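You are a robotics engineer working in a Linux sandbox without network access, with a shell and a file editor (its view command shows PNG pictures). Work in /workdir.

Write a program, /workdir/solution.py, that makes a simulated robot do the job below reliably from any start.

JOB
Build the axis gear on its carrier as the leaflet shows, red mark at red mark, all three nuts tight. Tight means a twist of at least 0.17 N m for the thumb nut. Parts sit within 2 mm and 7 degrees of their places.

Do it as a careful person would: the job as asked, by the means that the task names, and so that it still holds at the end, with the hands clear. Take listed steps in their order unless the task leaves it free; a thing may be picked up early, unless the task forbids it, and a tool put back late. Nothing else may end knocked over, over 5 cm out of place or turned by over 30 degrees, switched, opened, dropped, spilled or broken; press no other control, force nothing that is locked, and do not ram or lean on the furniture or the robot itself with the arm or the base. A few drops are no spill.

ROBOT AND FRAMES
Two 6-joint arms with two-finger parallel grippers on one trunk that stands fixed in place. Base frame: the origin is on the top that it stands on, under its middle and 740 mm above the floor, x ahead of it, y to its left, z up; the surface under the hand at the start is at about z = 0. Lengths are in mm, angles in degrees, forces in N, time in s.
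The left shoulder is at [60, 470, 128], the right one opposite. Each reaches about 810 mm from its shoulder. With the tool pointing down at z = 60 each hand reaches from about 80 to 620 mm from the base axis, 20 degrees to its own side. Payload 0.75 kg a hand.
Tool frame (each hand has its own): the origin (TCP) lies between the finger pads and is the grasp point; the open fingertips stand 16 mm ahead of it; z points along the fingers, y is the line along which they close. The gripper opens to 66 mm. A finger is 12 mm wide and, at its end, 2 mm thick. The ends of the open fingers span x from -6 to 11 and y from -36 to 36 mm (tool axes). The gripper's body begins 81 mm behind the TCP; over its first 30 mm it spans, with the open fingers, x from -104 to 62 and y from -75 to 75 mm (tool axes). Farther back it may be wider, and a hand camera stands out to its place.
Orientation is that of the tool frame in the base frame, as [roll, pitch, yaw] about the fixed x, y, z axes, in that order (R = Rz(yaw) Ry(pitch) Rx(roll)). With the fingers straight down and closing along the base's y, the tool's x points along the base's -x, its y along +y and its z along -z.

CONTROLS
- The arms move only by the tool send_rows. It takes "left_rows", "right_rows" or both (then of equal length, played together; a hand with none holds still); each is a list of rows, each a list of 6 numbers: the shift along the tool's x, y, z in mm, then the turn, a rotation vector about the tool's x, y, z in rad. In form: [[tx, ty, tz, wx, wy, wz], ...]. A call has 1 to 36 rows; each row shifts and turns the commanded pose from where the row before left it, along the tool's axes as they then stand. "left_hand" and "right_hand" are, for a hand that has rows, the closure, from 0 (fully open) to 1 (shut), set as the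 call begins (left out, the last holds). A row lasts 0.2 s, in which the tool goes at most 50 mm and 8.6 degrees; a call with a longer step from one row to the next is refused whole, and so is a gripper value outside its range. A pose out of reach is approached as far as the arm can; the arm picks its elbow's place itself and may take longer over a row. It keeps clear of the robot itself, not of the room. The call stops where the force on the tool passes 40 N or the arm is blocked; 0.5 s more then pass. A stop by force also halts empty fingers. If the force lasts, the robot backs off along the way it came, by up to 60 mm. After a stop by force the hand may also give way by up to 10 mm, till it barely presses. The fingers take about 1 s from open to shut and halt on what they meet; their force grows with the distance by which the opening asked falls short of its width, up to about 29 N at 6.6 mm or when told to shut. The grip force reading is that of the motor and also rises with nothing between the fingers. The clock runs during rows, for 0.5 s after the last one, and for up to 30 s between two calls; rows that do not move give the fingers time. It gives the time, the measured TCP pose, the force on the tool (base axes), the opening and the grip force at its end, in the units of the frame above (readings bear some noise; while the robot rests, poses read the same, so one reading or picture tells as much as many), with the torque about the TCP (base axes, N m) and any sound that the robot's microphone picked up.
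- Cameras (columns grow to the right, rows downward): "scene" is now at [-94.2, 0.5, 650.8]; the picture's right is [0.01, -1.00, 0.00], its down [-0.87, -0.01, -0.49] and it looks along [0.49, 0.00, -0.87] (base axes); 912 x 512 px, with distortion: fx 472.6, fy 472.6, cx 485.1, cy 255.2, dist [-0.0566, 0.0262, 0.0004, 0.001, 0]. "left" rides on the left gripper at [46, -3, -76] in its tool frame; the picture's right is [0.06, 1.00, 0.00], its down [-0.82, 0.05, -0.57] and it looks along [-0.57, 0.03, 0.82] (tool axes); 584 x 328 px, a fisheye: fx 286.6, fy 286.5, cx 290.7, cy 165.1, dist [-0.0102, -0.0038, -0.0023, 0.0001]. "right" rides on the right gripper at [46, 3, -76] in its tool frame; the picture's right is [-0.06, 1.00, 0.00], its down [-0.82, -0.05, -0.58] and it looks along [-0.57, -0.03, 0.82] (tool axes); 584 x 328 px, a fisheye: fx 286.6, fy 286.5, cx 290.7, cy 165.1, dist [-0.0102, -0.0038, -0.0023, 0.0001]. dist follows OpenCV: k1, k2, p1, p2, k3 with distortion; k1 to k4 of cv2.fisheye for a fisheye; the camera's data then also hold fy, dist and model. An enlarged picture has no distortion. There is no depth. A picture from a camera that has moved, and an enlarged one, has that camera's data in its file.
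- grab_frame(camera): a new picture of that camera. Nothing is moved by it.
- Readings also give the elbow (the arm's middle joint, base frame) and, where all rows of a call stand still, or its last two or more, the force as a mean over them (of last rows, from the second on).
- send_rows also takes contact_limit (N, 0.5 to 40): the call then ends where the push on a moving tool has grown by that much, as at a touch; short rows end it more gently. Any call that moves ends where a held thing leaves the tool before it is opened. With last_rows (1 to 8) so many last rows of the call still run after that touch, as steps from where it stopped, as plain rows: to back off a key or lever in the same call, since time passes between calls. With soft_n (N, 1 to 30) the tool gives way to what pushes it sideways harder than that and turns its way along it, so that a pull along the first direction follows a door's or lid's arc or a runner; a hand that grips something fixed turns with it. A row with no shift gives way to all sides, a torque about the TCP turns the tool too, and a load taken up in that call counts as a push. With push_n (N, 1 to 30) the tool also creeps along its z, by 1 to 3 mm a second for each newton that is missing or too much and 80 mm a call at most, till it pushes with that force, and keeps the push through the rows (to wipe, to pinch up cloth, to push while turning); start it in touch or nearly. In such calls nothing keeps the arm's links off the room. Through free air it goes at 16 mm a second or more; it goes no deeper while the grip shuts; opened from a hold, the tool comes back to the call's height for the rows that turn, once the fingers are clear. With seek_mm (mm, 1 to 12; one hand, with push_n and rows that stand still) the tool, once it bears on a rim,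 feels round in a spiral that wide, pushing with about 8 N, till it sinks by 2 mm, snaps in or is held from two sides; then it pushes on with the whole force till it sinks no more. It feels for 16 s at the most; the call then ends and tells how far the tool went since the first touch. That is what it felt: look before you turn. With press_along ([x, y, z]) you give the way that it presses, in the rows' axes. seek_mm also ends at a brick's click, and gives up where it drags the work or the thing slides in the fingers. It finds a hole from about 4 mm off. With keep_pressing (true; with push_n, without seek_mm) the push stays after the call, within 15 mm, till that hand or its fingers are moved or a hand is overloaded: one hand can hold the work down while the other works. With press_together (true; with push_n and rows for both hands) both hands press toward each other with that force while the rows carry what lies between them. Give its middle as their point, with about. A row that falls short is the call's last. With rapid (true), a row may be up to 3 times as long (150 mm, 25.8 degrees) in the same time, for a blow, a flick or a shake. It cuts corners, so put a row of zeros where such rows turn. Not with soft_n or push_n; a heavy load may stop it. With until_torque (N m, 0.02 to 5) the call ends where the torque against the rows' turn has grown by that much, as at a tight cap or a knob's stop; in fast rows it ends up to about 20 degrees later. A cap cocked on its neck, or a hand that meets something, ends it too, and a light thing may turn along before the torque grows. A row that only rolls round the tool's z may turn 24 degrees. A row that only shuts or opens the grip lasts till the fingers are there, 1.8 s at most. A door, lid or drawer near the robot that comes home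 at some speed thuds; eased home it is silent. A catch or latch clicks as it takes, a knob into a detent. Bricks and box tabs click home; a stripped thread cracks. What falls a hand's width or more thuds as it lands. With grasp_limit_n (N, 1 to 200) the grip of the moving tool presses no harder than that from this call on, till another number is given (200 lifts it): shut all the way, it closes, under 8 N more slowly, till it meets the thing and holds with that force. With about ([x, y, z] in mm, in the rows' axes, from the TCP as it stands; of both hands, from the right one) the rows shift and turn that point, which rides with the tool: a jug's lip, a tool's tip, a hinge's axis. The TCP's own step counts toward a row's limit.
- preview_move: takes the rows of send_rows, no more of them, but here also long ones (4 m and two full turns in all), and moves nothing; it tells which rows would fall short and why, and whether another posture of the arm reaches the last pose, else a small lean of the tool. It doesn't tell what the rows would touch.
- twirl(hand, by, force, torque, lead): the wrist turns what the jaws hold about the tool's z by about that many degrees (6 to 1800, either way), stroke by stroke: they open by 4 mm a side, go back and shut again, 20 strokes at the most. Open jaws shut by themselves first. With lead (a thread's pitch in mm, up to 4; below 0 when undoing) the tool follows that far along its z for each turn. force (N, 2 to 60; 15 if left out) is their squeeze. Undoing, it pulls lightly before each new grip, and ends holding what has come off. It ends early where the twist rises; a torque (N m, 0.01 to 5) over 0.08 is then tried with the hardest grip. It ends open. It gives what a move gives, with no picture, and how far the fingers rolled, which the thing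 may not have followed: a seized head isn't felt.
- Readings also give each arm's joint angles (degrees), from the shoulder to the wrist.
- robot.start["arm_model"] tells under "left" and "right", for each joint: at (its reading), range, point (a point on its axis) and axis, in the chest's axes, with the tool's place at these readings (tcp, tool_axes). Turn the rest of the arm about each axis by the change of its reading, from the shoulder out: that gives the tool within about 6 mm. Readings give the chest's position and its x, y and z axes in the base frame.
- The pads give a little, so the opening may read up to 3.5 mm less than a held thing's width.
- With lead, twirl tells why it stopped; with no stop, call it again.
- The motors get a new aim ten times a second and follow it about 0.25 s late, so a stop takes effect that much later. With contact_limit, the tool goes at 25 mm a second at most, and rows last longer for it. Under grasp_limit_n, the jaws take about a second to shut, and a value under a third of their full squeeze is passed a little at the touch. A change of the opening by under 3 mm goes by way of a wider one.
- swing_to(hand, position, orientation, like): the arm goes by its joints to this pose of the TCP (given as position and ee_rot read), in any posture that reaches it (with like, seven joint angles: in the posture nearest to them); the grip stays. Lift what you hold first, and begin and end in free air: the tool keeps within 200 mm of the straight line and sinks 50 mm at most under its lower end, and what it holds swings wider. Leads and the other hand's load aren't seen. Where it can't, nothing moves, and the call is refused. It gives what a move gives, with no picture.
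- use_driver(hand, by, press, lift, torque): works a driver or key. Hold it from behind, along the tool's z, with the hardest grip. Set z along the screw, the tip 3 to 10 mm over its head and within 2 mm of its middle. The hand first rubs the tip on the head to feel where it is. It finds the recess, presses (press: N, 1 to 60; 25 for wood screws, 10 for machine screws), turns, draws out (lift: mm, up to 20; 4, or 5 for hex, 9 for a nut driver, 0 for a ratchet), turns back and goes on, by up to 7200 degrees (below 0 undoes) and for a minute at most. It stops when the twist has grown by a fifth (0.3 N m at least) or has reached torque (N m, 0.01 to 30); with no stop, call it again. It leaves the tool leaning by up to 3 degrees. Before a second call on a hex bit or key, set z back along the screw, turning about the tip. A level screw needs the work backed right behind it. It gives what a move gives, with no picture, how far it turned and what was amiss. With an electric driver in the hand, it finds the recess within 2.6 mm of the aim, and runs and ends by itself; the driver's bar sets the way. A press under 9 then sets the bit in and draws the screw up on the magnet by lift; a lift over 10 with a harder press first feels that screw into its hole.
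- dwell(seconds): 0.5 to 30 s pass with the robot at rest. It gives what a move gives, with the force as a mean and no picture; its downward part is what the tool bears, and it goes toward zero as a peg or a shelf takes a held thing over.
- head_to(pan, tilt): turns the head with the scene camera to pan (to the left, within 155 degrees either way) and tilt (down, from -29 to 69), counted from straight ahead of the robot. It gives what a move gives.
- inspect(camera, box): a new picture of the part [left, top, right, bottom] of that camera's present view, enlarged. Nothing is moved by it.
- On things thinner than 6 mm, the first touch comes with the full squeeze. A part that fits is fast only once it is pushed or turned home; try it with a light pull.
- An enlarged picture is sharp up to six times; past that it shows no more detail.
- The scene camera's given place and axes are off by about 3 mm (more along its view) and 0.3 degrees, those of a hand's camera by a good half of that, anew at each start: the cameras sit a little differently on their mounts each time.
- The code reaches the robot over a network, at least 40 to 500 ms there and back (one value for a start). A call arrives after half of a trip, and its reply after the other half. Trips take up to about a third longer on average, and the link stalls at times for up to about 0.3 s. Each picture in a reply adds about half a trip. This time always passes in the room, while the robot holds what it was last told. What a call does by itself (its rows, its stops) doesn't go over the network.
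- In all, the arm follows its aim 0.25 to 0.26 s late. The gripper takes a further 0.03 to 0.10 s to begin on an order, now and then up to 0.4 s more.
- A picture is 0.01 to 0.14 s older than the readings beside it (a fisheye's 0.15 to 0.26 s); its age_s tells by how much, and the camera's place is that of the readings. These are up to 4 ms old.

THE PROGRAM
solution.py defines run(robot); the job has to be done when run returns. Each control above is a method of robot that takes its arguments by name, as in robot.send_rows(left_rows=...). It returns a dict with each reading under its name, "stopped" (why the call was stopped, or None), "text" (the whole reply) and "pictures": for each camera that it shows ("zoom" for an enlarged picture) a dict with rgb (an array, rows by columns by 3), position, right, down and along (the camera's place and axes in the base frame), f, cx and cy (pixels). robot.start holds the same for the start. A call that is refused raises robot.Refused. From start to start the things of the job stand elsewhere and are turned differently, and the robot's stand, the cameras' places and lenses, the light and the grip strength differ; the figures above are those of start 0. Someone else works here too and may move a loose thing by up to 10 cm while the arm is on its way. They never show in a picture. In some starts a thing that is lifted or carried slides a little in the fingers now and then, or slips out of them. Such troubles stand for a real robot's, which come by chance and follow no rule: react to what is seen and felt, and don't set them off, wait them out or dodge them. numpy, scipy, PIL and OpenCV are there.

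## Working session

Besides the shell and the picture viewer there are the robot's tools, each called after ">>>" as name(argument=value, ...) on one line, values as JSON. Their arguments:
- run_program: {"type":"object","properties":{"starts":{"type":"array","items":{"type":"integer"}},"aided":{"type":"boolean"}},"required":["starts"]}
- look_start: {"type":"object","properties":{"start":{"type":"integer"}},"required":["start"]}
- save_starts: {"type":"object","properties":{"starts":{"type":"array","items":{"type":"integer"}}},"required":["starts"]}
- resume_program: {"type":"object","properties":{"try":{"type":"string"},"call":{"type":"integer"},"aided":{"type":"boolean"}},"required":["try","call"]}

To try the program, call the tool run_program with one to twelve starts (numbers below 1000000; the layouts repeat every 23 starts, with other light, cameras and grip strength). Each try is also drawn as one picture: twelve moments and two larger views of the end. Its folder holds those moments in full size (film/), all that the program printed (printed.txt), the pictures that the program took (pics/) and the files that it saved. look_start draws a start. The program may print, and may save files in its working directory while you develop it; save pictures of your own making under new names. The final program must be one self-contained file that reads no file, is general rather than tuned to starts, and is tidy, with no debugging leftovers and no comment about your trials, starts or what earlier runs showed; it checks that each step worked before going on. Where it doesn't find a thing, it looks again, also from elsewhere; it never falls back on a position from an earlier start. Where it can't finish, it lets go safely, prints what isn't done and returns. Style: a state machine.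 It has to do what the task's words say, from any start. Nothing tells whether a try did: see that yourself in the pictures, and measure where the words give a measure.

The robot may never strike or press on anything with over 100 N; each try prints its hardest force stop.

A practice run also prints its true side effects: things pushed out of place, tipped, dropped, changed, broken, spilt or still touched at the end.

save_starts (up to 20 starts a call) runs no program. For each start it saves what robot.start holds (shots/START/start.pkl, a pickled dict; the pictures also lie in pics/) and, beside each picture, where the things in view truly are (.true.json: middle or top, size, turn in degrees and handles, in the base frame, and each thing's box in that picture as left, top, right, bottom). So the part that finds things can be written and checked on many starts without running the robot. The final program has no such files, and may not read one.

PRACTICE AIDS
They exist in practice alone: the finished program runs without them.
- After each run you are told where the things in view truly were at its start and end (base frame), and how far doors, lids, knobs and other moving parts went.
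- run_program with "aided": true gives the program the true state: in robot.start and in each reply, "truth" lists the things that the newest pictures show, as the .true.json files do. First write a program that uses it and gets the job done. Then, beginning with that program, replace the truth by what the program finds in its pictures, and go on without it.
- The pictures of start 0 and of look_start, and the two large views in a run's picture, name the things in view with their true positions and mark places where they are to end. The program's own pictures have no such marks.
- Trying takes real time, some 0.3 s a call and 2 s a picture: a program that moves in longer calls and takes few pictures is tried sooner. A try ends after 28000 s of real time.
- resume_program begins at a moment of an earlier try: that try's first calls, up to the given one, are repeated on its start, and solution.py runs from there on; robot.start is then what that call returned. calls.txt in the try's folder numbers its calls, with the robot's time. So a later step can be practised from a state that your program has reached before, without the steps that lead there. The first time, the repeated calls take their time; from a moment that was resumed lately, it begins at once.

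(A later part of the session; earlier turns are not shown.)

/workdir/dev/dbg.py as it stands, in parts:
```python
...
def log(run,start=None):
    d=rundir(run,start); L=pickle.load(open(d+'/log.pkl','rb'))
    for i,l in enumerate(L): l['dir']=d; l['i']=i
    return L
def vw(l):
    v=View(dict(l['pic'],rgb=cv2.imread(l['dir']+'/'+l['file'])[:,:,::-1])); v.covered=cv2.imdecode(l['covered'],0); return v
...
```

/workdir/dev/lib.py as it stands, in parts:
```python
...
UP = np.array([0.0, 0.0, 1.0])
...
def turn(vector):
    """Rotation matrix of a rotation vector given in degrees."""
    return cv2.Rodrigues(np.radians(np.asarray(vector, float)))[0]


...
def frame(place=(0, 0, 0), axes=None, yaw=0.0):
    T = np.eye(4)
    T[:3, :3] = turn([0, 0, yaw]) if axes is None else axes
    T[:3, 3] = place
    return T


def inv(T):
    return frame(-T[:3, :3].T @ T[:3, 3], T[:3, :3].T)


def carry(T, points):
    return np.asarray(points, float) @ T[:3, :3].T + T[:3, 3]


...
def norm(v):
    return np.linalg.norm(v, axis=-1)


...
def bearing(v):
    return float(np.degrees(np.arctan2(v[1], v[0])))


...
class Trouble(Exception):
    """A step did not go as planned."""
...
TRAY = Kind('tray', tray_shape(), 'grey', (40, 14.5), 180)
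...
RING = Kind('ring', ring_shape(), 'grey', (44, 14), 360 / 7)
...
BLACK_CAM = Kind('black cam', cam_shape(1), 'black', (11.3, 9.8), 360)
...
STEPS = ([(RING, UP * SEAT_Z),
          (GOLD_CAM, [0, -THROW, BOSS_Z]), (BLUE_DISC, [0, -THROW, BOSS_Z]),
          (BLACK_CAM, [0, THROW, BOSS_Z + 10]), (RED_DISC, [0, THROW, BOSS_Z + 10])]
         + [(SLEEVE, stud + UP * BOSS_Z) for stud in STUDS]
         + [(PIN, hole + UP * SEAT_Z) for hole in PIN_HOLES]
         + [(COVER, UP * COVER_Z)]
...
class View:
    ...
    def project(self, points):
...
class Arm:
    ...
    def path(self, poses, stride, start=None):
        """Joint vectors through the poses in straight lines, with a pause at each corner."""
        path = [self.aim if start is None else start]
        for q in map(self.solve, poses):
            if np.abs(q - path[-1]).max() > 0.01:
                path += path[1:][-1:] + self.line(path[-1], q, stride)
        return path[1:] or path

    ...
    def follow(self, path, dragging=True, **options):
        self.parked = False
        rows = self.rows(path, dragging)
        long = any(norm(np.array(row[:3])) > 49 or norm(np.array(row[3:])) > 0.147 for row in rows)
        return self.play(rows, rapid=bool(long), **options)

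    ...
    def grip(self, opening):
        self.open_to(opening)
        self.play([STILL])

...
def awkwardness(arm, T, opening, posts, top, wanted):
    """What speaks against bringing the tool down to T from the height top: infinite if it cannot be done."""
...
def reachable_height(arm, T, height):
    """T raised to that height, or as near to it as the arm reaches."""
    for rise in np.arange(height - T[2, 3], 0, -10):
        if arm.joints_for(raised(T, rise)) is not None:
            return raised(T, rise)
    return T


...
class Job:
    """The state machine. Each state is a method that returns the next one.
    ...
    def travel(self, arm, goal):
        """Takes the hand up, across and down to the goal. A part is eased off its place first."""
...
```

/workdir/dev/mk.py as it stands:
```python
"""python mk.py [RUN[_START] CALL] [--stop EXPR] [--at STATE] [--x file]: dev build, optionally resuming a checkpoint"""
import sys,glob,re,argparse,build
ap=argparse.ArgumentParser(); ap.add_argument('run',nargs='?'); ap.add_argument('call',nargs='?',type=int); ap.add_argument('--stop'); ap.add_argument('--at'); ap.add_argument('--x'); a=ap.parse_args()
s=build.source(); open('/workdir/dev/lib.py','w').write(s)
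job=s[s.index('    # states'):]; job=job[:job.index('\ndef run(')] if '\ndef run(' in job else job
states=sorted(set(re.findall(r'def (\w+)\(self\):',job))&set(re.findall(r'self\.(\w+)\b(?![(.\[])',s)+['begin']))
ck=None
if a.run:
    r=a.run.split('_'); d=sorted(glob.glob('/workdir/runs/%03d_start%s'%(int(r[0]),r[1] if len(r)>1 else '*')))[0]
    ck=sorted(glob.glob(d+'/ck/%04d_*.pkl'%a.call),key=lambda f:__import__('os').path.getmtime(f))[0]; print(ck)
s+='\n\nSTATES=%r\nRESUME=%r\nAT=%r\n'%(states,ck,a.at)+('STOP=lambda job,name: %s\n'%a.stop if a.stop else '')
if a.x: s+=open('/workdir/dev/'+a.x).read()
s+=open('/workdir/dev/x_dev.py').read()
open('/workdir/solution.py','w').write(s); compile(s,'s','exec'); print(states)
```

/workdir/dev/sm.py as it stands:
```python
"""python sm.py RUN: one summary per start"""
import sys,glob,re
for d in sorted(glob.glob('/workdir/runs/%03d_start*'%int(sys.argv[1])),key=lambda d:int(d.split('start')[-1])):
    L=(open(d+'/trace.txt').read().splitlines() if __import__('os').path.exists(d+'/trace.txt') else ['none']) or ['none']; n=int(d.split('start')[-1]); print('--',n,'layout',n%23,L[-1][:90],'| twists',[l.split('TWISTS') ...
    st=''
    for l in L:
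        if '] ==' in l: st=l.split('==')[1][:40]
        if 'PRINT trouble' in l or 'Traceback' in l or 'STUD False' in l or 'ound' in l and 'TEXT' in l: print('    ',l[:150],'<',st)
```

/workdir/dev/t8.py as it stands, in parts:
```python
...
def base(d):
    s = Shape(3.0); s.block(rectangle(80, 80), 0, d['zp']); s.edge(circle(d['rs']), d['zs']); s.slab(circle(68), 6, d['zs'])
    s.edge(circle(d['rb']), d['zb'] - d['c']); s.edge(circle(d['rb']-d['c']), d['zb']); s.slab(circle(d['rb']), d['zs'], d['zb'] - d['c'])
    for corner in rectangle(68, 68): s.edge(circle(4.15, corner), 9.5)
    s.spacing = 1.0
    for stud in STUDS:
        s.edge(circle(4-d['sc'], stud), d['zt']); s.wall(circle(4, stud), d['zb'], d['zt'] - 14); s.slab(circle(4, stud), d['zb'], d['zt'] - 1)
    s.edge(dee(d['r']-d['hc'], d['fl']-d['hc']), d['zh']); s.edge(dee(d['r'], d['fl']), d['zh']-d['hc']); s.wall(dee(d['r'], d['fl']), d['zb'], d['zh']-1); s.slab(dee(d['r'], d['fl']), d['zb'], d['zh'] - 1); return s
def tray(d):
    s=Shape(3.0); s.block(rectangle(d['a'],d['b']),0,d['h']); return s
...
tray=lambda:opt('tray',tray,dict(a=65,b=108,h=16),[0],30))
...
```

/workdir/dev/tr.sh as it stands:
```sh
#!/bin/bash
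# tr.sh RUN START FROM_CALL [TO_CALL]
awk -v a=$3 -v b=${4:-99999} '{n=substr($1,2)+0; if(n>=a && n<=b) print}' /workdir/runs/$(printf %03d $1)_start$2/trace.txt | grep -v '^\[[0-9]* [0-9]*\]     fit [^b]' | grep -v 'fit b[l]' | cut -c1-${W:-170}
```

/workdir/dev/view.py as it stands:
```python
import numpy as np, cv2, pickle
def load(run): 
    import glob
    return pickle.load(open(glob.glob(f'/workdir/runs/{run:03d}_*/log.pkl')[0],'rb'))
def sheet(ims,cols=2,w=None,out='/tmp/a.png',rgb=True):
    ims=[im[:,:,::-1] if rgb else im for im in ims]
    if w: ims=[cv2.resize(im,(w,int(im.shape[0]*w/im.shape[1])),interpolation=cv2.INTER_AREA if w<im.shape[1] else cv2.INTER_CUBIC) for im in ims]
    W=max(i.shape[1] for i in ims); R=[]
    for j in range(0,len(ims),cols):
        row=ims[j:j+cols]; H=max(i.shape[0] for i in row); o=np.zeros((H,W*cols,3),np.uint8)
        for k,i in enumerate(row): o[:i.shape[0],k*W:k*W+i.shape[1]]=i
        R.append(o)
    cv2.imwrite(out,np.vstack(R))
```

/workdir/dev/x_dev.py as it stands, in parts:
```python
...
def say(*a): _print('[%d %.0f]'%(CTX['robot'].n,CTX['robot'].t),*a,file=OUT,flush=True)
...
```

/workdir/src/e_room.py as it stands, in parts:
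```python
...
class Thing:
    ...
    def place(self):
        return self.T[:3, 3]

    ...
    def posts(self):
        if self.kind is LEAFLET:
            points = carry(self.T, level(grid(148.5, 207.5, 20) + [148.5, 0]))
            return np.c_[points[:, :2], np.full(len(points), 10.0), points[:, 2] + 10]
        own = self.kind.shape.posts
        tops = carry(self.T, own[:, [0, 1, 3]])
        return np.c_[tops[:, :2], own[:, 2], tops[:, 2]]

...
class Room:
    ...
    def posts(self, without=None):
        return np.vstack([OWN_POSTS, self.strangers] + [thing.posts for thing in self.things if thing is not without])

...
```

```bash
cd /workdir/dev; cat > x_exp9.py <<'E'
import os
START=int(os.getcwd().split('start')[-1]); RNG=np.random.default_rng(START)
def PATCH0(job):
    job.steps=STEPS[:5]+[STEPS[15]]+STEPS[5:15]+STEPS[16:]
    ob=Job.bring; done=set([RING] if START%2 else [BLACK_CAM])
    def bring(self):
        arm,room,kind,part=self.arm,self.room,self.kind,self.plan.part
        if kind in done: return ob(self)
        done.add(kind); tray=[t for t in room.fixtures if t.kind is TRAY]; c=[]
        for n in range(300):
            on_tray=RNG.uniform()<.45 and tray; half=np.array([65,110]) if on_tray else np.array([80,80]); k=RNG.integers(2)
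            p=RNG.uniform(-1,1,2)*half; p[k]=RNG.choice([-1,1])*(half[k]+RNG.uniform(.15,.8)*kind.radius)
            P=carry(tray[0].T if on_tray else room.base.T,np.r_[p,0])
            if norm(P-room.base.place)<70+kind.radius*.8: continue
            gap=min(norm(t.place[:2]-P[:2])-t.kind.radius-kind.radius for t in room.loose if t is not part)
            if gap>(5 if n<200 else -15): c.append((norm(P-part.place)+RNG.uniform(0,150)+300*(gap<5),P))
        for _,P in sorted(c,key=lambda x:x[0])[:40]:
            T0=part.T@self.plan.taking; low=max(50,*(p[3]+14 for p in room.posts(part) if norm(p[:2]-P[:2])<p[2]+kind.radius+8 and p[3]<110),0)
            G=frame(P*[1,1,0]+UP*low,turn(UP*(bearing(P-arm.shoulder)-bearing(part.place-arm.shoulder)))@T0[:3,:3])@inv(self.held)
            if awkwardness(arm,G,40,room.posts(part),0,8)<10: break
        else: say('no drop place'); return ob(self)
        self.travel(arm,G); arm.grip(self.plan.grip.opening); self.held=None
        arm.follow(arm.path([reachable_height(arm,G,G[2,3]+20)],10.0)); say('dropped',kind.name,P,'from base',P-room.base.place)
        raise Trouble('injected drop '+kind.name)
    bring.__name__='bring'; Job.bring=bring
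E
python mk.py --x x_exp9.py --stop "name=='release' and job.kind is COVER"; cp -r ../src src_030
```

```text
['approach', 'begin', 'bring', 'calibrate', 'check', 'choose', 'finish', 'grasp', 'insert', 'let_go', 'recover', 'release', 'screw', 'search', 'set_down', 'survey', 'tighten']
```

>>> run_program(starts=[182,183,184,185,186,187,188,189])

```text
start 182: the program ran to its end; ended at 424 s after 271 calls; force stops 0; side effects: gear cover is still touched; picture: runs/030_start182/film.png
truly, at the start (base frame, mm): pin ring middle [181.0, 221.0, 13.0], turned 12.0 degrees; gold cam middle [327.0, 357.0, 5.0], turned 129.0 degrees; blue disc middle [201.0, 441.0, 5.0], turned 105.0 degrees; black cam middle [387.0, 231.0, 5.0], turned -114.0 degrees; red disc middle [434.0, 382.0, 5.0], turned -70.0 degrees; ring pin middle [442.0, 35.0, 24.0], turned 173.0 degrees; ring pin middle [485.0, -246.0, 24.0], turned -166.0 degrees; ring pin middle [430.0, -150.0, 24.0], turned -178.0 degrees; ring pin middle [387.0, -84.0, 24.0], turned 148.0 degrees; ring pin middle [381.0, -121.0, 24.0], turned -18.0 degrees; ring pin middle [467.0, -87.0, 24.0], turned 171.0 degrees; ring pin middle [378.0, -357.0, 24.0], turned -34.0 degrees; roller sleeve middle [550.0, -214.0, 17.0], turned 49.0 degrees; roller sleeve middle [411.0, -235.0, 17.0], turned -142.0 degrees; roller sleeve middle [421.0, -83.0, 17.0], turned -4.0 degrees; carrier cover middle [159.0, 56.0, 11.0], turned -85.0 degrees
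truly, at the end (base frame, mm): pin ring middle [305.0, 20.0, 31.0], turned -90.0 degrees; gold cam middle [305.0, 17.0, 37.0], turned -90.0 degrees; blue disc middle [305.0, 18.0, 37.0], turned 31.0 degrees; black cam middle [305.0, 23.0, 47.0], turned -91.0 degrees; red disc middle [305.0, 23.0, 47.0], turned -30.0 degrees; ring pin middle [442.0, 35.0, 24.0], turned 173.0 degrees; ring pin middle [485.0, -246.0, 24.0], turned -166.0 degrees; ring pin middle [430.0, -150.0, 24.0], turned -178.0 degrees; ring pin middle [387.0, -84.0, 24.0], turned 148.0 degrees; ring pin middle [381.0, -121.0, 24.0], turned -18.0 degrees; ring pin middle [467.0, -87.0, 24.0], turned 171.0 degrees; ring pin middle [378.0, -357.0, 24.0], turned -34.0 degrees; roller sleeve middle [550.0, -214.0, 17.0], turned 49.0 degrees; roller sleeve middle [411.0, -235.0, 17.0], turned -142.0 degrees; roller sleeve middle [421.0, -83.0, 17.0], turned -4.0 degrees; carrier cover middle [302.0, 26.0, 79.0], turned 30.0 degrees
trouble: injected drop ring
trouble: injected drop gold cam
trouble: the left arm fell short: stopped in row 8 (left hand): the held thing left the tool; the commanded pose is now the measured one
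trouble: injected drop red disc
trouble: injected drop cover
calls 271 real 766 s left 14

start 183: the program ran to its end; ended at 623 s after 310 calls; force stops 0; side effects: gear cover is still touched; picture: runs/030_start183/film.png
truly, at the start (base frame, mm): pin ring middle [256.0, 139.0, 13.0], turned -93.0 degrees; gold cam middle [147.0, 6.0, 5.0], turned -84.0 degrees; blue disc middle [95.0, 302.0, 5.0], turned -45.0 degrees; black cam middle [596.0, 197.0, 5.0], turned 152.0 degrees; red disc middle [370.0, 335.0, 5.0], turned 136.0 degrees; ring pin middle [222.0, -117.0, 24.0], turned -67.0 degrees; ring pin middle [183.0, -85.0, 24.0], turned -34.0 degrees; ring pin middle [527.0, -374.0, 24.0], turned 115.0 degrees; ring pin middle [101.0, -259.0, 24.0], turned -46.0 degrees; ring pin middle [423.0, 43.0, 24.0], turned 178.0 degrees; ring pin middle [124.0, -43.0, 24.0], turned -103.0 degrees; ring pin middle [434.0, -380.0, 24.0], turned 70.0 degrees; roller sleeve middle [136.0, -285.0, 17.0], turned -113.0 degrees; roller sleeve middle [450.0, -105.0, 17.0], turned -176.0 degrees; roller sleeve middle [176.0, -33.0, 17.0], turned 170.0 degrees; carrier cover middle [411.0, 121.0, 11.0], turned 172.0 degrees
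truly, at the end (base frame, mm): pin ring middle [305.0, -30.0, 31.0], turned -90.0 degrees; gold cam middle [305.0, -33.0, 37.0], turned -93.0 degrees; blue disc middle [304.0, -33.0, 37.0], turned -28.0 degrees; black cam middle [305.0, -27.0, 47.0], turned -91.0 degrees; red disc middle [305.0, -27.0, 47.0], turned 151.0 degrees; ring pin middle [222.0, -117.0, 24.0], turned -67.0 degrees; ring pin middle [183.0, -85.0, 24.0], turned -34.0 degrees; ring pin middle [527.0, -374.0, 24.0], turned 115.0 degrees; ring pin middle [101.0, -259.0, 24.0], turned -46.0 degrees; ring pin middle [423.0, 43.0, 24.0], turned 178.0 degrees; ring pin middle [124.0, -43.0, 24.0], turned -103.0 degrees; ring pin middle [434.0, -380.0, 24.0], turned 70.0 degrees; roller sleeve middle [136.0, -285.0, 17.0], turned -113.0 degrees; roller sleeve middle [450.0, -105.0, 17.0], turned -176.0 degrees; roller sleeve middle [176.0, -33.0, 17.0], turned 170.0 degrees; carrier cover middle [302.0, -36.0, 76.0], turned 150.0 degrees
trouble: injected drop gold cam
trouble: the left arm fell short: out of reach
trouble: injected drop blue disc
trouble: injected drop black cam
trouble: injected drop red disc
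trouble: injected drop cover
calls 310 real 962 s left 14

start 184: the program ran to its end; ended at 513 s after 307 calls; force stops 0; side effects: gear cover is still touched; picture: runs/030_start184/film.png
truly, at the start (base frame, mm): pin ring middle [350.0, 157.0, 13.0], turned -92.0 degrees; gold cam middle [409.0, -5.0, 5.0], turned -87.0 degrees; blue disc middle [122.0, 256.0, 5.0], turned -166.0 degrees; black cam middle [471.0, 213.0, 5.0], turned 81.0 degrees; red disc middle [452.0, 343.0, 5.0], turned 131.0 degrees; ring pin middle [191.0, -48.0, 24.0], turned -143.0 degrees; ring pin middle [92.0, -285.0, 24.0], turned -79.0 degrees; ring pin middle [416.0, -45.0, 24.0], turned 2.0 degrees; ring pin middle [412.0, -426.0, 24.0], turned 140.0 degrees; ring pin middle [436.0, 48.0, 24.0], turned -29.0 degrees; ring pin middle [243.0, 87.0, 24.0], turned -102.0 degrees; ring pin middle [184.0, -89.0, 24.0], turned -43.0 degrees; roller sleeve middle [378.0, -181.0, 17.0], turned -111.0 degrees; roller sleeve middle [114.0, 67.0, 17.0], turned -53.0 degrees; roller sleeve middle [159.0, -362.0, 17.0], turned 165.0 degrees; carrier cover middle [451.0, -180.0, 11.0], turned -66.0 degrees
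truly, at the end (base frame, mm): pin ring middle [305.0, -30.0, 31.0], turned -89.0 degrees; gold cam middle [305.0, -33.0, 37.0], turned -91.0 degrees; blue disc middle [305.0, -32.0, 37.0], turned -150.0 degrees; red disc middle [305.0, -27.0, 47.0], turned 150.0 degrees; ring pin middle [191.0, -48.0, 24.0], turned -143.0 degrees; ring pin middle [92.0, -285.0, 24.0], turned -79.0 degrees; ring pin middle [416.0, -45.0, 24.0], turned 2.0 degrees; ring pin middle [412.0, -426.0, 24.0], turned 140.0 degrees; ring pin middle [436.0, 48.0, 24.0], turned -29.0 degrees; ring pin middle [243.0, 87.0, 24.0], turned -102.0 degrees; ring pin middle [153.0, -79.0, 6.0], turned -107.0 degrees; roller sleeve middle [378.0, -181.0, 17.0], turned -111.0 degrees; roller sleeve middle [114.0, 67.0, 17.0], turned -53.0 degrees; roller sleeve middle [159.0, -362.0, 17.0], turned 165.0 degrees; carrier cover middle [312.0, -31.0, 75.0], turned -90.0 degrees; thumb nut middle [312.0, -449.0, 14.0], turned 3.0 degrees
trouble: injected drop ring
trouble: injected drop gold cam
trouble: injected drop blue disc
trouble: the black cam is not where it was
trouble: injected drop red disc
trouble: injected drop cover
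calls 307 real 871 s left 14

start 185: the program ran to its end; ended at 1396 s after 860 calls; force stops 0; side effects: none; picture: runs/030_start185/film.png
truly, at the start (base frame, mm): pin ring middle [193.0, 273.0, 13.0], turned 95.0 degrees; gold cam middle [140.0, 120.0, 5.0], turned 96.0 degrees; blue disc middle [282.0, 463.0, 5.0], turned 27.0 degrees; black cam middle [464.0, 166.0, 5.0], turned 16.0 degrees; red disc middle [474.0, 395.0, 5.0], turned 81.0 degrees; ring pin middle [204.0, 17.0, 24.0], turned 24.0 degrees; ring pin middle [415.0, -257.0, 24.0], turned -58.0 degrees; ring pin middle [181.0, 73.0, 24.0], turned 60.0 degrees; ring pin middle [196.0, -337.0, 24.0], turned -132.0 degrees; ring pin middle [456.0, -202.0, 24.0], turned -95.0 degrees; ring pin middle [427.0, 70.0, 24.0], turned 114.0 degrees; ring pin middle [172.0, -262.0, 24.0], turned -95.0 degrees; roller sleeve middle [352.0, -300.0, 17.0], turned -7.0 degrees; roller sleeve middle [104.0, -153.0, 17.0], turned 44.0 degrees; roller sleeve middle [123.0, 35.0, 17.0], turned 97.0 degrees; carrier cover middle [284.0, -385.0, 11.0], turned -161.0 degrees
truly, at the end (base frame, mm): pin ring middle [305.0, 70.0, 31.0], turned -90.0 degrees; gold cam middle [212.0, 130.0, 13.0], turned 14.0 degrees; blue disc middle [282.0, 463.0, 5.0], turned 27.0 degrees; black cam middle [464.0, 166.0, 5.0], turned 16.0 degrees; red disc middle [474.0, 395.0, 5.0], turned 81.0 degrees; ring pin middle [204.0, 17.0, 24.0], turned 24.0 degrees; ring pin middle [415.0, -257.0, 24.0], turned -58.0 degrees; ring pin middle [181.0, 73.0, 24.0], turned 60.0 degrees; ring pin middle [196.0, -337.0, 24.0], turned -132.0 degrees; ring pin middle [456.0, -202.0, 24.0], turned -95.0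 degrees; ring pin middle [427.0, 70.0, 24.0], turned 114.0 degrees; ring pin middle [172.0, -262.0, 24.0], turned -95.0 degrees; roller sleeve middle [352.0, -300.0, 17.0], turned -7.0 degrees; roller sleeve middle [104.0, -153.0, 17.0], turned 44.0 degrees; roller sleeve middle [123.0, 35.0, 17.0], turned 97.0 degrees; carrier cover middle [284.0, -385.0, 11.0], turned -161.0 degrees
trouble: injected drop gold cam
trouble: the gold cam is not where it was
trouble: the gold cam is not where it was
trouble: no gold cam can be taken
trouble: the gold cam is not where it was
trouble: the gold cam is not where it was
trouble: the gold cam is not where it was
trouble: no gold cam can be taken
calls 860 real 1656 s left 18

start 186: the program ran to its end; ended at 506 s after 296 calls; force stops 0; side effects: gear cover is still touched; picture: runs/030_start186/film.png
truly, at the start (base frame, mm): pin ring middle [87.0, 228.0, 13.0], turned 170.0 degrees; gold cam middle [110.0, 51.0, 5.0], turned 14.0 degrees; blue disc middle [305.0, 315.0, 5.0], turned -2.0 degrees; black cam middle [433.0, 73.0, 5.0], turned 160.0 degrees; red disc middle [493.0, 378.0, 5.0], turned 168.0 degrees; ring pin middle [375.0, 154.0, 24.0], turned 82.0 degrees; ring pin middle [100.0, -166.0, 24.0], turned 174.0 degrees; ring pin middle [192.0, -314.0, 24.0], turned -56.0 degrees; ring pin middle [343.0, 165.0, 24.0], turned -100.0 degrees; ring pin middle [327.0, -178.0, 24.0], turned -2.0 degrees; ring pin middle [329.0, -230.0, 24.0], turned 108.0 degrees; ring pin middle [70.0, 3.0, 24.0], turned -176.0 degrees; roller sleeve middle [397.0, -3.0, 17.0], turned 141.0 degrees; roller sleeve middle [339.0, -64.0, 17.0], turned 71.0 degrees; roller sleeve middle [365.0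, -256.0, 17.0], turned 157.0 degrees; carrier cover middle [409.0, -103.0, 11.0], turned 12.0 degrees
truly, at the end (base frame, mm): pin ring middle [255.0, 70.0, 31.0], turned -90.0 degrees; gold cam middle [255.0, 67.0, 37.0], turned -92.0 degrees; blue disc middle [255.0, 67.0, 37.0], turned -149.0 degrees; black cam middle [255.0, 73.0, 47.0], turned -89.0 degrees; red disc middle [255.0, 74.0, 47.0], turned 151.0 degrees; ring pin middle [375.0, 154.0, 24.0], turned 82.0 degrees; ring pin middle [100.0, -166.0, 24.0], turned 174.0 degrees; ring pin middle [192.0, -314.0, 24.0], turned -56.0 degrees; ring pin middle [343.0, 165.0, 24.0], turned -100.0 degrees; ring pin middle [327.0, -178.0, 24.0], turned -2.0 degrees; ring pin middle [329.0, -230.0, 24.0], turned 108.0 degrees; ring pin middle [70.0, 3.0, 24.0], turned -176.0 degrees; roller sleeve middle [397.0, -3.0, 17.0], turned 141.0 degrees; roller sleeve middle [339.0, -64.0, 17.0], turned 71.0 degrees; roller sleeve middle [365.0, -256.0, 17.0], turned 157.0 degrees; carrier cover middle [262.0, 71.0, 77.0], turned -90.0 degrees
trouble: injected drop ring
trouble: the left arm fell short: stopped in row 10 (left hand): the held thing left the tool; the commanded pose is now the measured one
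trouble: injected drop blue disc
trouble: injected drop red disc
trouble: injected drop cover
trouble: the right arm fell short: stopped in row 10 (right hand): the held thing left the tool; the commanded pose is now the measured one
calls 296 real 910 s left 14

start 187: the program ran to its end; ended at 897 s after 755 calls; force stops 0; side effects: none; picture: runs/030_start187/film.png
truly, at the start (base frame, mm): pin ring middle [137.0, 146.0, 13.0], turned 69.0 degrees; gold cam middle [448.0, 239.0, 5.0], turned 162.0 degrees; blue disc middle [283.0, 388.0, 5.0], turned -77.0 degrees; black cam middle [598.0, 228.0, 5.0], turned 78.0 degrees; red disc middle [455.0, 382.0, 5.0], turned 150.0 degrees; ring pin middle [461.0, 176.0, 24.0], turned 20.0 degrees; ring pin middle [442.0, -235.0, 24.0], turned 46.0 degrees; ring pin middle [469.0, -105.0, 24.0], turned 55.0 degrees; ring pin middle [76.0, -96.0, 24.0], turned -36.0 degrees; ring pin middle [383.0, -204.0, 24.0], turned -46.0 degrees; ring pin middle [395.0, -108.0, 24.0], turned 159.0 degrees; ring pin middle [166.0, -68.0, 24.0], turned -72.0 degrees; roller sleeve middle [434.0, 28.0, 17.0], turned -9.0 degrees; roller sleeve middle [496.0, -303.0, 17.0], turned -47.0 degrees; roller sleeve middle [392.0, -263.0, 17.0], turned 128.0 degrees; carrier cover middle [180.0, -5.0, 11.0], turned 96.0 degrees
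truly, at the end (base frame, mm): pin ring middle [274.0, 70.0, 54.0], turned -24.0 degrees; gold cam middle [448.0, 239.0, 5.0], turned 162.0 degrees; blue disc middle [283.0, 388.0, 5.0], turned -77.0 degrees; black cam middle [598.0, 228.0, 5.0], turned 78.0 degrees; red disc middle [455.0, 382.0, 5.0], turned 150.0 degrees; ring pin middle [461.0, 176.0, 24.0], turned 20.0 degrees; ring pin middle [442.0, -235.0, 24.0], turned 46.0 degrees; ring pin middle [469.0, -105.0, 24.0], turned 55.0 degrees; ring pin middle [76.0, -96.0, 24.0], turned -36.0 degrees; ring pin middle [383.0, -204.0, 24.0], turned -46.0 degrees; ring pin middle [395.0, -108.0, 24.0], turned 159.0 degrees; ring pin middle [166.0, -68.0, 24.0], turned -72.0 degrees; roller sleeve middle [434.0, 28.0, 17.0], turned -9.0 degrees; roller sleeve middle [496.0, -303.0, 17.0], turned -47.0 degrees; roller sleeve middle [392.0, -263.0, 17.0], turned 128.0 degrees; carrier cover middle [180.0, -5.0, 11.0], turned 96.0 degrees
trouble: the left arm fell short: stopped in row 20 (left hand): the held thing left the tool; the commanded pose is now the measured one
trouble: no ring can be taken
trouble: no ring can be taken
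trouble: no ring can be taken
trouble: no ring can be taken
trouble: no ring can be taken
calls 755 real 1308 s left 19

start 188: the program ran to its end; ended at 508 s after 304 calls; force stops 0; side effects: gear cover is still touched; picture: runs/030_start188/film.png
truly, at the start (base frame, mm): pin ring middle [89.0, 275.0, 13.0], turned 96.0 degrees; gold cam middle [97.0, -50.0, 5.0], turned 161.0 degrees; blue disc middle [229.0, 420.0, 5.0], turned -5.0 degrees; black cam middle [278.0, 212.0, 5.0], turned -122.0 degrees; red disc middle [377.0, 435.0, 5.0], turned 138.0 degrees; ring pin middle [214.0, 268.0, 24.0], turned -36.0 degrees; ring pin middle [376.0, -282.0, 24.0], turned -123.0 degrees; ring pin middle [442.0, 25.0, 24.0], turned -90.0 degrees; ring pin middle [196.0, 191.0, 24.0], turned 145.0 degrees; ring pin middle [102.0, -206.0, 24.0], turned 118.0 degrees; ring pin middle [86.0, 67.0, 24.0], turned 42.0 degrees; ring pin middle [328.0, -91.0, 24.0], turned -28.0 degrees; roller sleeve middle [383.0, 133.0, 17.0], turned 78.0 degrees; roller sleeve middle [88.0, 130.0, 17.0], turned 125.0 degrees; roller sleeve middle [306.0, -323.0, 17.0], turned 116.0 degrees; carrier cover middle [411.0, -186.0, 11.0], turned -56.0 degrees
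truly, at the end (base frame, mm): pin ring middle [255.0, 70.0, 31.0], turned -91.0 degrees; blue disc middle [255.0, 67.0, 37.0], turned -30.0 degrees; black cam middle [255.0, 73.0, 47.0], turned -89.0 degrees; red disc middle [255.0, 74.0, 47.0], turned 150.0 degrees; ring pin middle [214.0, 268.0, 24.0], turned -36.0 degrees; ring pin middle [376.0, -282.0, 24.0], turned -123.0 degrees; ring pin middle [442.0, 25.0, 24.0], turned -90.0 degrees; ring pin middle [196.0, 191.0, 24.0], turned 145.0 degrees; ring pin middle [102.0, -206.0, 24.0], turned 118.0 degrees; ring pin middle [86.0, 67.0, 24.0], turned 42.0 degrees; ring pin middle [328.0, -91.0, 24.0], turned -28.0 degrees; roller sleeve middle [383.0, 133.0, 17.0], turned 78.0 degrees; roller sleeve middle [88.0, 130.0, 17.0], turned 125.0 degrees; roller sleeve middle [306.0, -323.0, 17.0], turned 116.0 degrees; carrier cover middle [252.0, 76.0, 73.0], turned 30.0 degrees; thumb nut middle [136.0, -248.0, 14.0], turned -8.0 degrees
trouble: injected drop ring
trouble: no gold cam can be taken
trouble: injected drop gold cam
trouble: the gold cam is not where it was
trouble: injected drop blue disc
trouble: injected drop red disc
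trouble: injected drop cover
calls 304 real 958 s left 14

start 189: the program ran to its end; ended at 522 s after 319 calls; force stops 0; side effects: gear cover is still touched; picture: runs/030_start189/film.png
truly, at the start (base frame, mm): pin ring middle [205.0, 231.0, 13.0], turned 103.0 degrees; gold cam middle [189.0, 103.0, 5.0], turned -79.0 degrees; blue disc middle [355.0, 193.0, 5.0], turned -86.0 degrees; black cam middle [103.0, 349.0, 5.0], turned -21.0 degrees; red disc middle [458.0, 350.0, 5.0], turned 10.0 degrees; ring pin middle [454.0, 44.0, 24.0], turned 148.0 degrees; ring pin middle [397.0, -214.0, 24.0], turned -36.0 degrees; ring pin middle [435.0, -73.0, 24.0], turned 147.0 degrees; ring pin middle [445.0, -354.0, 24.0], turned -37.0 degrees; ring pin middle [147.0, -148.0, 24.0], turned 174.0 degrees; ring pin middle [122.0, 36.0, 24.0], turned 48.0 degrees; ring pin middle [144.0, -219.0, 24.0], turned -111.0 degrees; roller sleeve middle [399.0, -354.0, 17.0], turned 61.0 degrees; roller sleeve middle [441.0, -179.0, 17.0], turned -93.0 degrees; roller sleeve middle [153.0, -33.0, 17.0], turned 31.0 degrees; carrier cover middle [552.0, -284.0, 11.0], turned -97.0 degrees
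truly, at the end (base frame, mm): pin ring middle [305.0, 20.0, 31.0], turned -90.0 degrees; gold cam middle [305.0, 17.0, 37.0], turned -92.0 degrees; blue disc middle [305.0, 17.0, 37.0], turned -151.0 degrees; black cam middle [305.0, 23.0, 47.0], turned -91.0 degrees; red disc middle [305.0, 23.0, 47.0], turned -90.0 degrees; ring pin middle [454.0, 44.0, 24.0], turned 148.0 degrees; ring pin middle [397.0, -214.0, 24.0], turned -36.0 degrees; ring pin middle [435.0, -73.0, 24.0], turned 147.0 degrees; ring pin middle [445.0, -354.0, 24.0], turned -37.0 degrees; ring pin middle [147.0, -148.0, 24.0], turned 174.0 degrees; ring pin middle [122.0, 36.0, 24.0], turned 48.0 degrees; ring pin middle [144.0, -219.0, 24.0], turned -111.0 degrees; roller sleeve middle [399.0, -354.0, 17.0], turned 61.0 degrees; roller sleeve middle [441.0, -179.0, 17.0], turned -93.0 degrees; roller sleeve middle [153.0, -33.0, 17.0], turned 31.0 degrees; carrier cover middle [312.0, 21.0, 78.0], turned -90.0 degrees
trouble: injected drop gold cam
trouble: the left arm fell short: stopped in row 11 (left hand): the held thing left the tool; the commanded pose is now the measured one
trouble: the blue disc is not where it was
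trouble: injected drop blue disc
trouble: injected drop black cam
trouble: injected drop red disc
trouble: injected drop cover
calls 319 real 896 s left 14
```

```bash
cd /workdir/dev; python sm.py 30 | cut -c1-220; W=200 ./tr.sh 30 187 40 80 | head -80; python - <<'E'
from dbg import *
ims=[]
for run,st,P in ((30,187,[274,70,40]),(21,135,None),(30,185,[212,130,10])):
    L=log(run,st); ids=[l['i'] for l in L if l['tag']=='survey']; V=[vw(L[i]) for i in ids[-13:]]
    if P is None: ims.append(V[0].rgb); continue
    v=min(V[1:],key=lambda v:norm(v.project(np.array(P,float))-v.size/2)); ims.append(v.rgb)
sheet(ims,2,900)
E
```

```text
-- 182 layout 21 [271 424] PRINT calls 271 real 766 s left 14 | twists [] relays 0
     [58 82] PRINT trouble: injected drop ring <  grasp ring
     [100 155] PRINT trouble: injected drop gold cam <  grasp gold cam
     [139 213] PRINT trouble: the left arm fell short: stopped in row 8 (left hand): the held thing left the tool; the commanded pose is now the measured o <  grasp blue disc
     [201 316] PRINT trouble: injected drop red disc <  grasp red disc
     [242 380] PRINT trouble: injected drop cover <  grasp cover
-- 183 layout 22 [310 623] PRINT calls 310 real 962 s left 14 | twists [] relays 1
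     [78 148] PRINT trouble: injected drop gold cam <  grasp gold cam
     [113 216] PRINT trouble: the left arm fell short: out of reach <  approach blue disc left lean 10 cost 7.
     [139 267] PRINT trouble: injected drop blue disc <  grasp blue disc
     [195 394] PRINT trouble: injected drop black cam <  grasp black cam
     [237 480] PRINT trouble: injected drop red disc <  grasp red disc
     [281 568] PRINT trouble: injected drop cover <  grasp cover
-- 184 layout 0 [307 513] PRINT calls 307 real 871 s left 14 | twists [] relays 1
     [58 86] PRINT trouble: injected drop ring <  grasp ring
     [113 187] PRINT trouble: injected drop gold cam <  grasp gold cam
     [157 260] PRINT trouble: injected drop blue disc <  grasp blue disc
     [194 325] PRINT trouble: the black cam is not where it was <  approach black cam left lean 10 cost 3.
     [235 396] PRINT trouble: injected drop red disc <  grasp red disc
     [278 466] PRINT trouble: injected drop cover <  grasp cover
-- 185 layout 1 [860 1396] PRINT calls 860 real 1656 s left 18 | twists [] relays 2
     [76 152] PRINT trouble: injected drop gold cam <  grasp gold cam
     [110 209] PRINT trouble: the gold cam is not where it was <  approach gold cam left lean 10 cost 64.
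     [228 392] PRINT trouble: the gold cam is not where it was <  approach gold cam left lean -10 cost 64
     [342 572] PRINT trouble: no gold cam can be taken <  choose gold cam
     [387 650] PRINT trouble: the gold cam is not where it was <  approach gold cam left lean 20 cost 27.
     [507 840] PRINT trouble: the gold cam is not where it was <  approach gold cam left lean -10 cost 9.
     [627 1032] PRINT trouble: the gold cam is not where it was <  approach gold cam left lean -20 cost 25
     [743 1213] PRINT trouble: no gold cam can be taken <  choose gold cam
-- 186 layout 2 [296 506] PRINT calls 296 real 910 s left 14 | twists [] relays 0
     [55 86] PRINT trouble: injected drop ring <  grasp ring
     [95 163] PRINT trouble: the left arm fell short: stopped in row 10 (left hand): the held thing left the tool; the commanded pose is now the measured o <  grasp gold cam
     [139 239] PRINT trouble: injected drop blue disc <  grasp blue disc
     [198 342] PRINT trouble: injected drop red disc <  grasp red disc
     [242 418] PRINT trouble: injected drop cover <  grasp cover
     [264 454] PRINT trouble: the right arm fell short: stopped in row 10 (right hand): the held thing left the tool; the commanded pose is now the measure <  bring cover
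-- 187 layout 3 [755 897] PRINT calls 755 real 1308 s left 19 | twists [] relays 0
     [56 80] PRINT trouble: the left arm fell short: stopped in row 20 (left hand): the held thing left the tool; the commanded pose is now the measured on <  bring ring
     [174 216] PRINT trouble: no ring can be taken <  choose ring
     [290 352] PRINT trouble: no ring can be taken <  choose ring
     [406 489] PRINT trouble: no ring can be taken <  choose ring
     [522 624] PRINT trouble: no ring can be taken <  choose ring
     [638 758] PRINT trouble: no ring can be taken <  choose ring
-- 188 layout 4 [304 508] PRINT calls 304 real 958 s left 14 | twists [] relays 0
     [53 83] PRINT trouble: injected drop ring <  grasp ring
     [87 146] PRINT trouble: no gold cam can be taken <  choose gold cam
     [111 186] PRINT trouble: injected drop gold cam <  grasp gold cam
     [130 220] PRINT trouble: the gold cam is not where it was <  approach gold cam left lean 0 cost 2.2 
     [172 295] PRINT trouble: injected drop blue disc <  grasp blue disc
     [231 394] PRINT trouble: injected drop red disc <  grasp red disc
     [274 463] PRINT trouble: injected drop cover <  grasp cover
-- 189 layout 5 [319 522] PRINT calls 319 real 896 s left 14 | twists [] relays 0
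     [76 117] PRINT trouble: injected drop gold cam <  grasp gold cam
     [98 154] PRINT trouble: the left arm fell short: stopped in row 11 (left hand): the held thing left the tool; the commanded pose is now the measured o <  bring gold cam
     [139 220] PRINT trouble: the blue disc is not where it was <  approach blue disc left lean 0 cost 5.7
     [163 261] PRINT trouble: injected drop blue disc <  grasp blue disc
     [204 330] PRINT trouble: injected drop black cam <  grasp black cam
     [246 403] PRINT trouble: injected drop red disc <  grasp red disc
     [289 474] PRINT trouble: injected drop cover <  grasp cover
[41 58]   look 19
[41 58]     fit base share 0.65 n 845 [ 0.38 -0.9   0.67 -0.18  0.05 -0.08]
[44 60]   look 20
[44 60]     fit base share 0.63 n 809 [ 1.21 -1.1   0.52  0.04 -0.14  0.03]
[47 63]   look 21
[47 63]     fit base share 0.66 n 857 [-0.01 -1.22  0.04  0.03 -0.11  0.03]
[50 66]   look 22
[50 66]     fit base share 0.57 n 795 [-0.12 -0.67  0.42  0.    0.03 -0.17]
[50 66] == search ring
[50 66] == choose ring
[50 66] == approach ring left lean 0 cost 8.6  ring [138.09 145.1    0.  ]
[53 72]   look 23
[53 72]     best ring share 0.63 n 552 [-1.46 -0.49 -1.53  0.05  0.06  0.09] rivals 
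[53 72] == grasp ring
[54 75]   miss [ 1.35 -0.68  0.5 ] dq [-0.2  -0.07  0.    0.09 -0.27 -0.14] F [ 1.2 -0.7  2. ]
[55 76]   grip 0 -> 26.3 25.8
[55 76] == bring ring
[56 80]   TEXT send_rows stopped in row 20 (left hand): the held thing left the tool; the commanded pose is now the measured one | left joints allow a turn about the tool's z of: [170.0, -180.0] / sto
[56 80] PRINT trouble: the left arm fell short: stopped in row 20 (left hand): the held thing left the tool; the commanded pose is now the measured one
[56 80] == recover ring
[57 82]   grip 36 -> 36.2 0.0
[57 82] == survey ring
[74 87]   FOUND blue disc 284 387 0 s0.95 | red disc 455 382 0 s0.91 | cover 189 -5 0 s0.86 | gold cam 449 239 0 s0.85 | black cam 598 228 0 s0.85 | sleeve 394 -263 0 s0.83 | sleeve 499 -302 0 s0.82 |
[74 87] == calibrate ring
[74 87] == search ring
[77 112]   look 37
[80 114]   look 38
```

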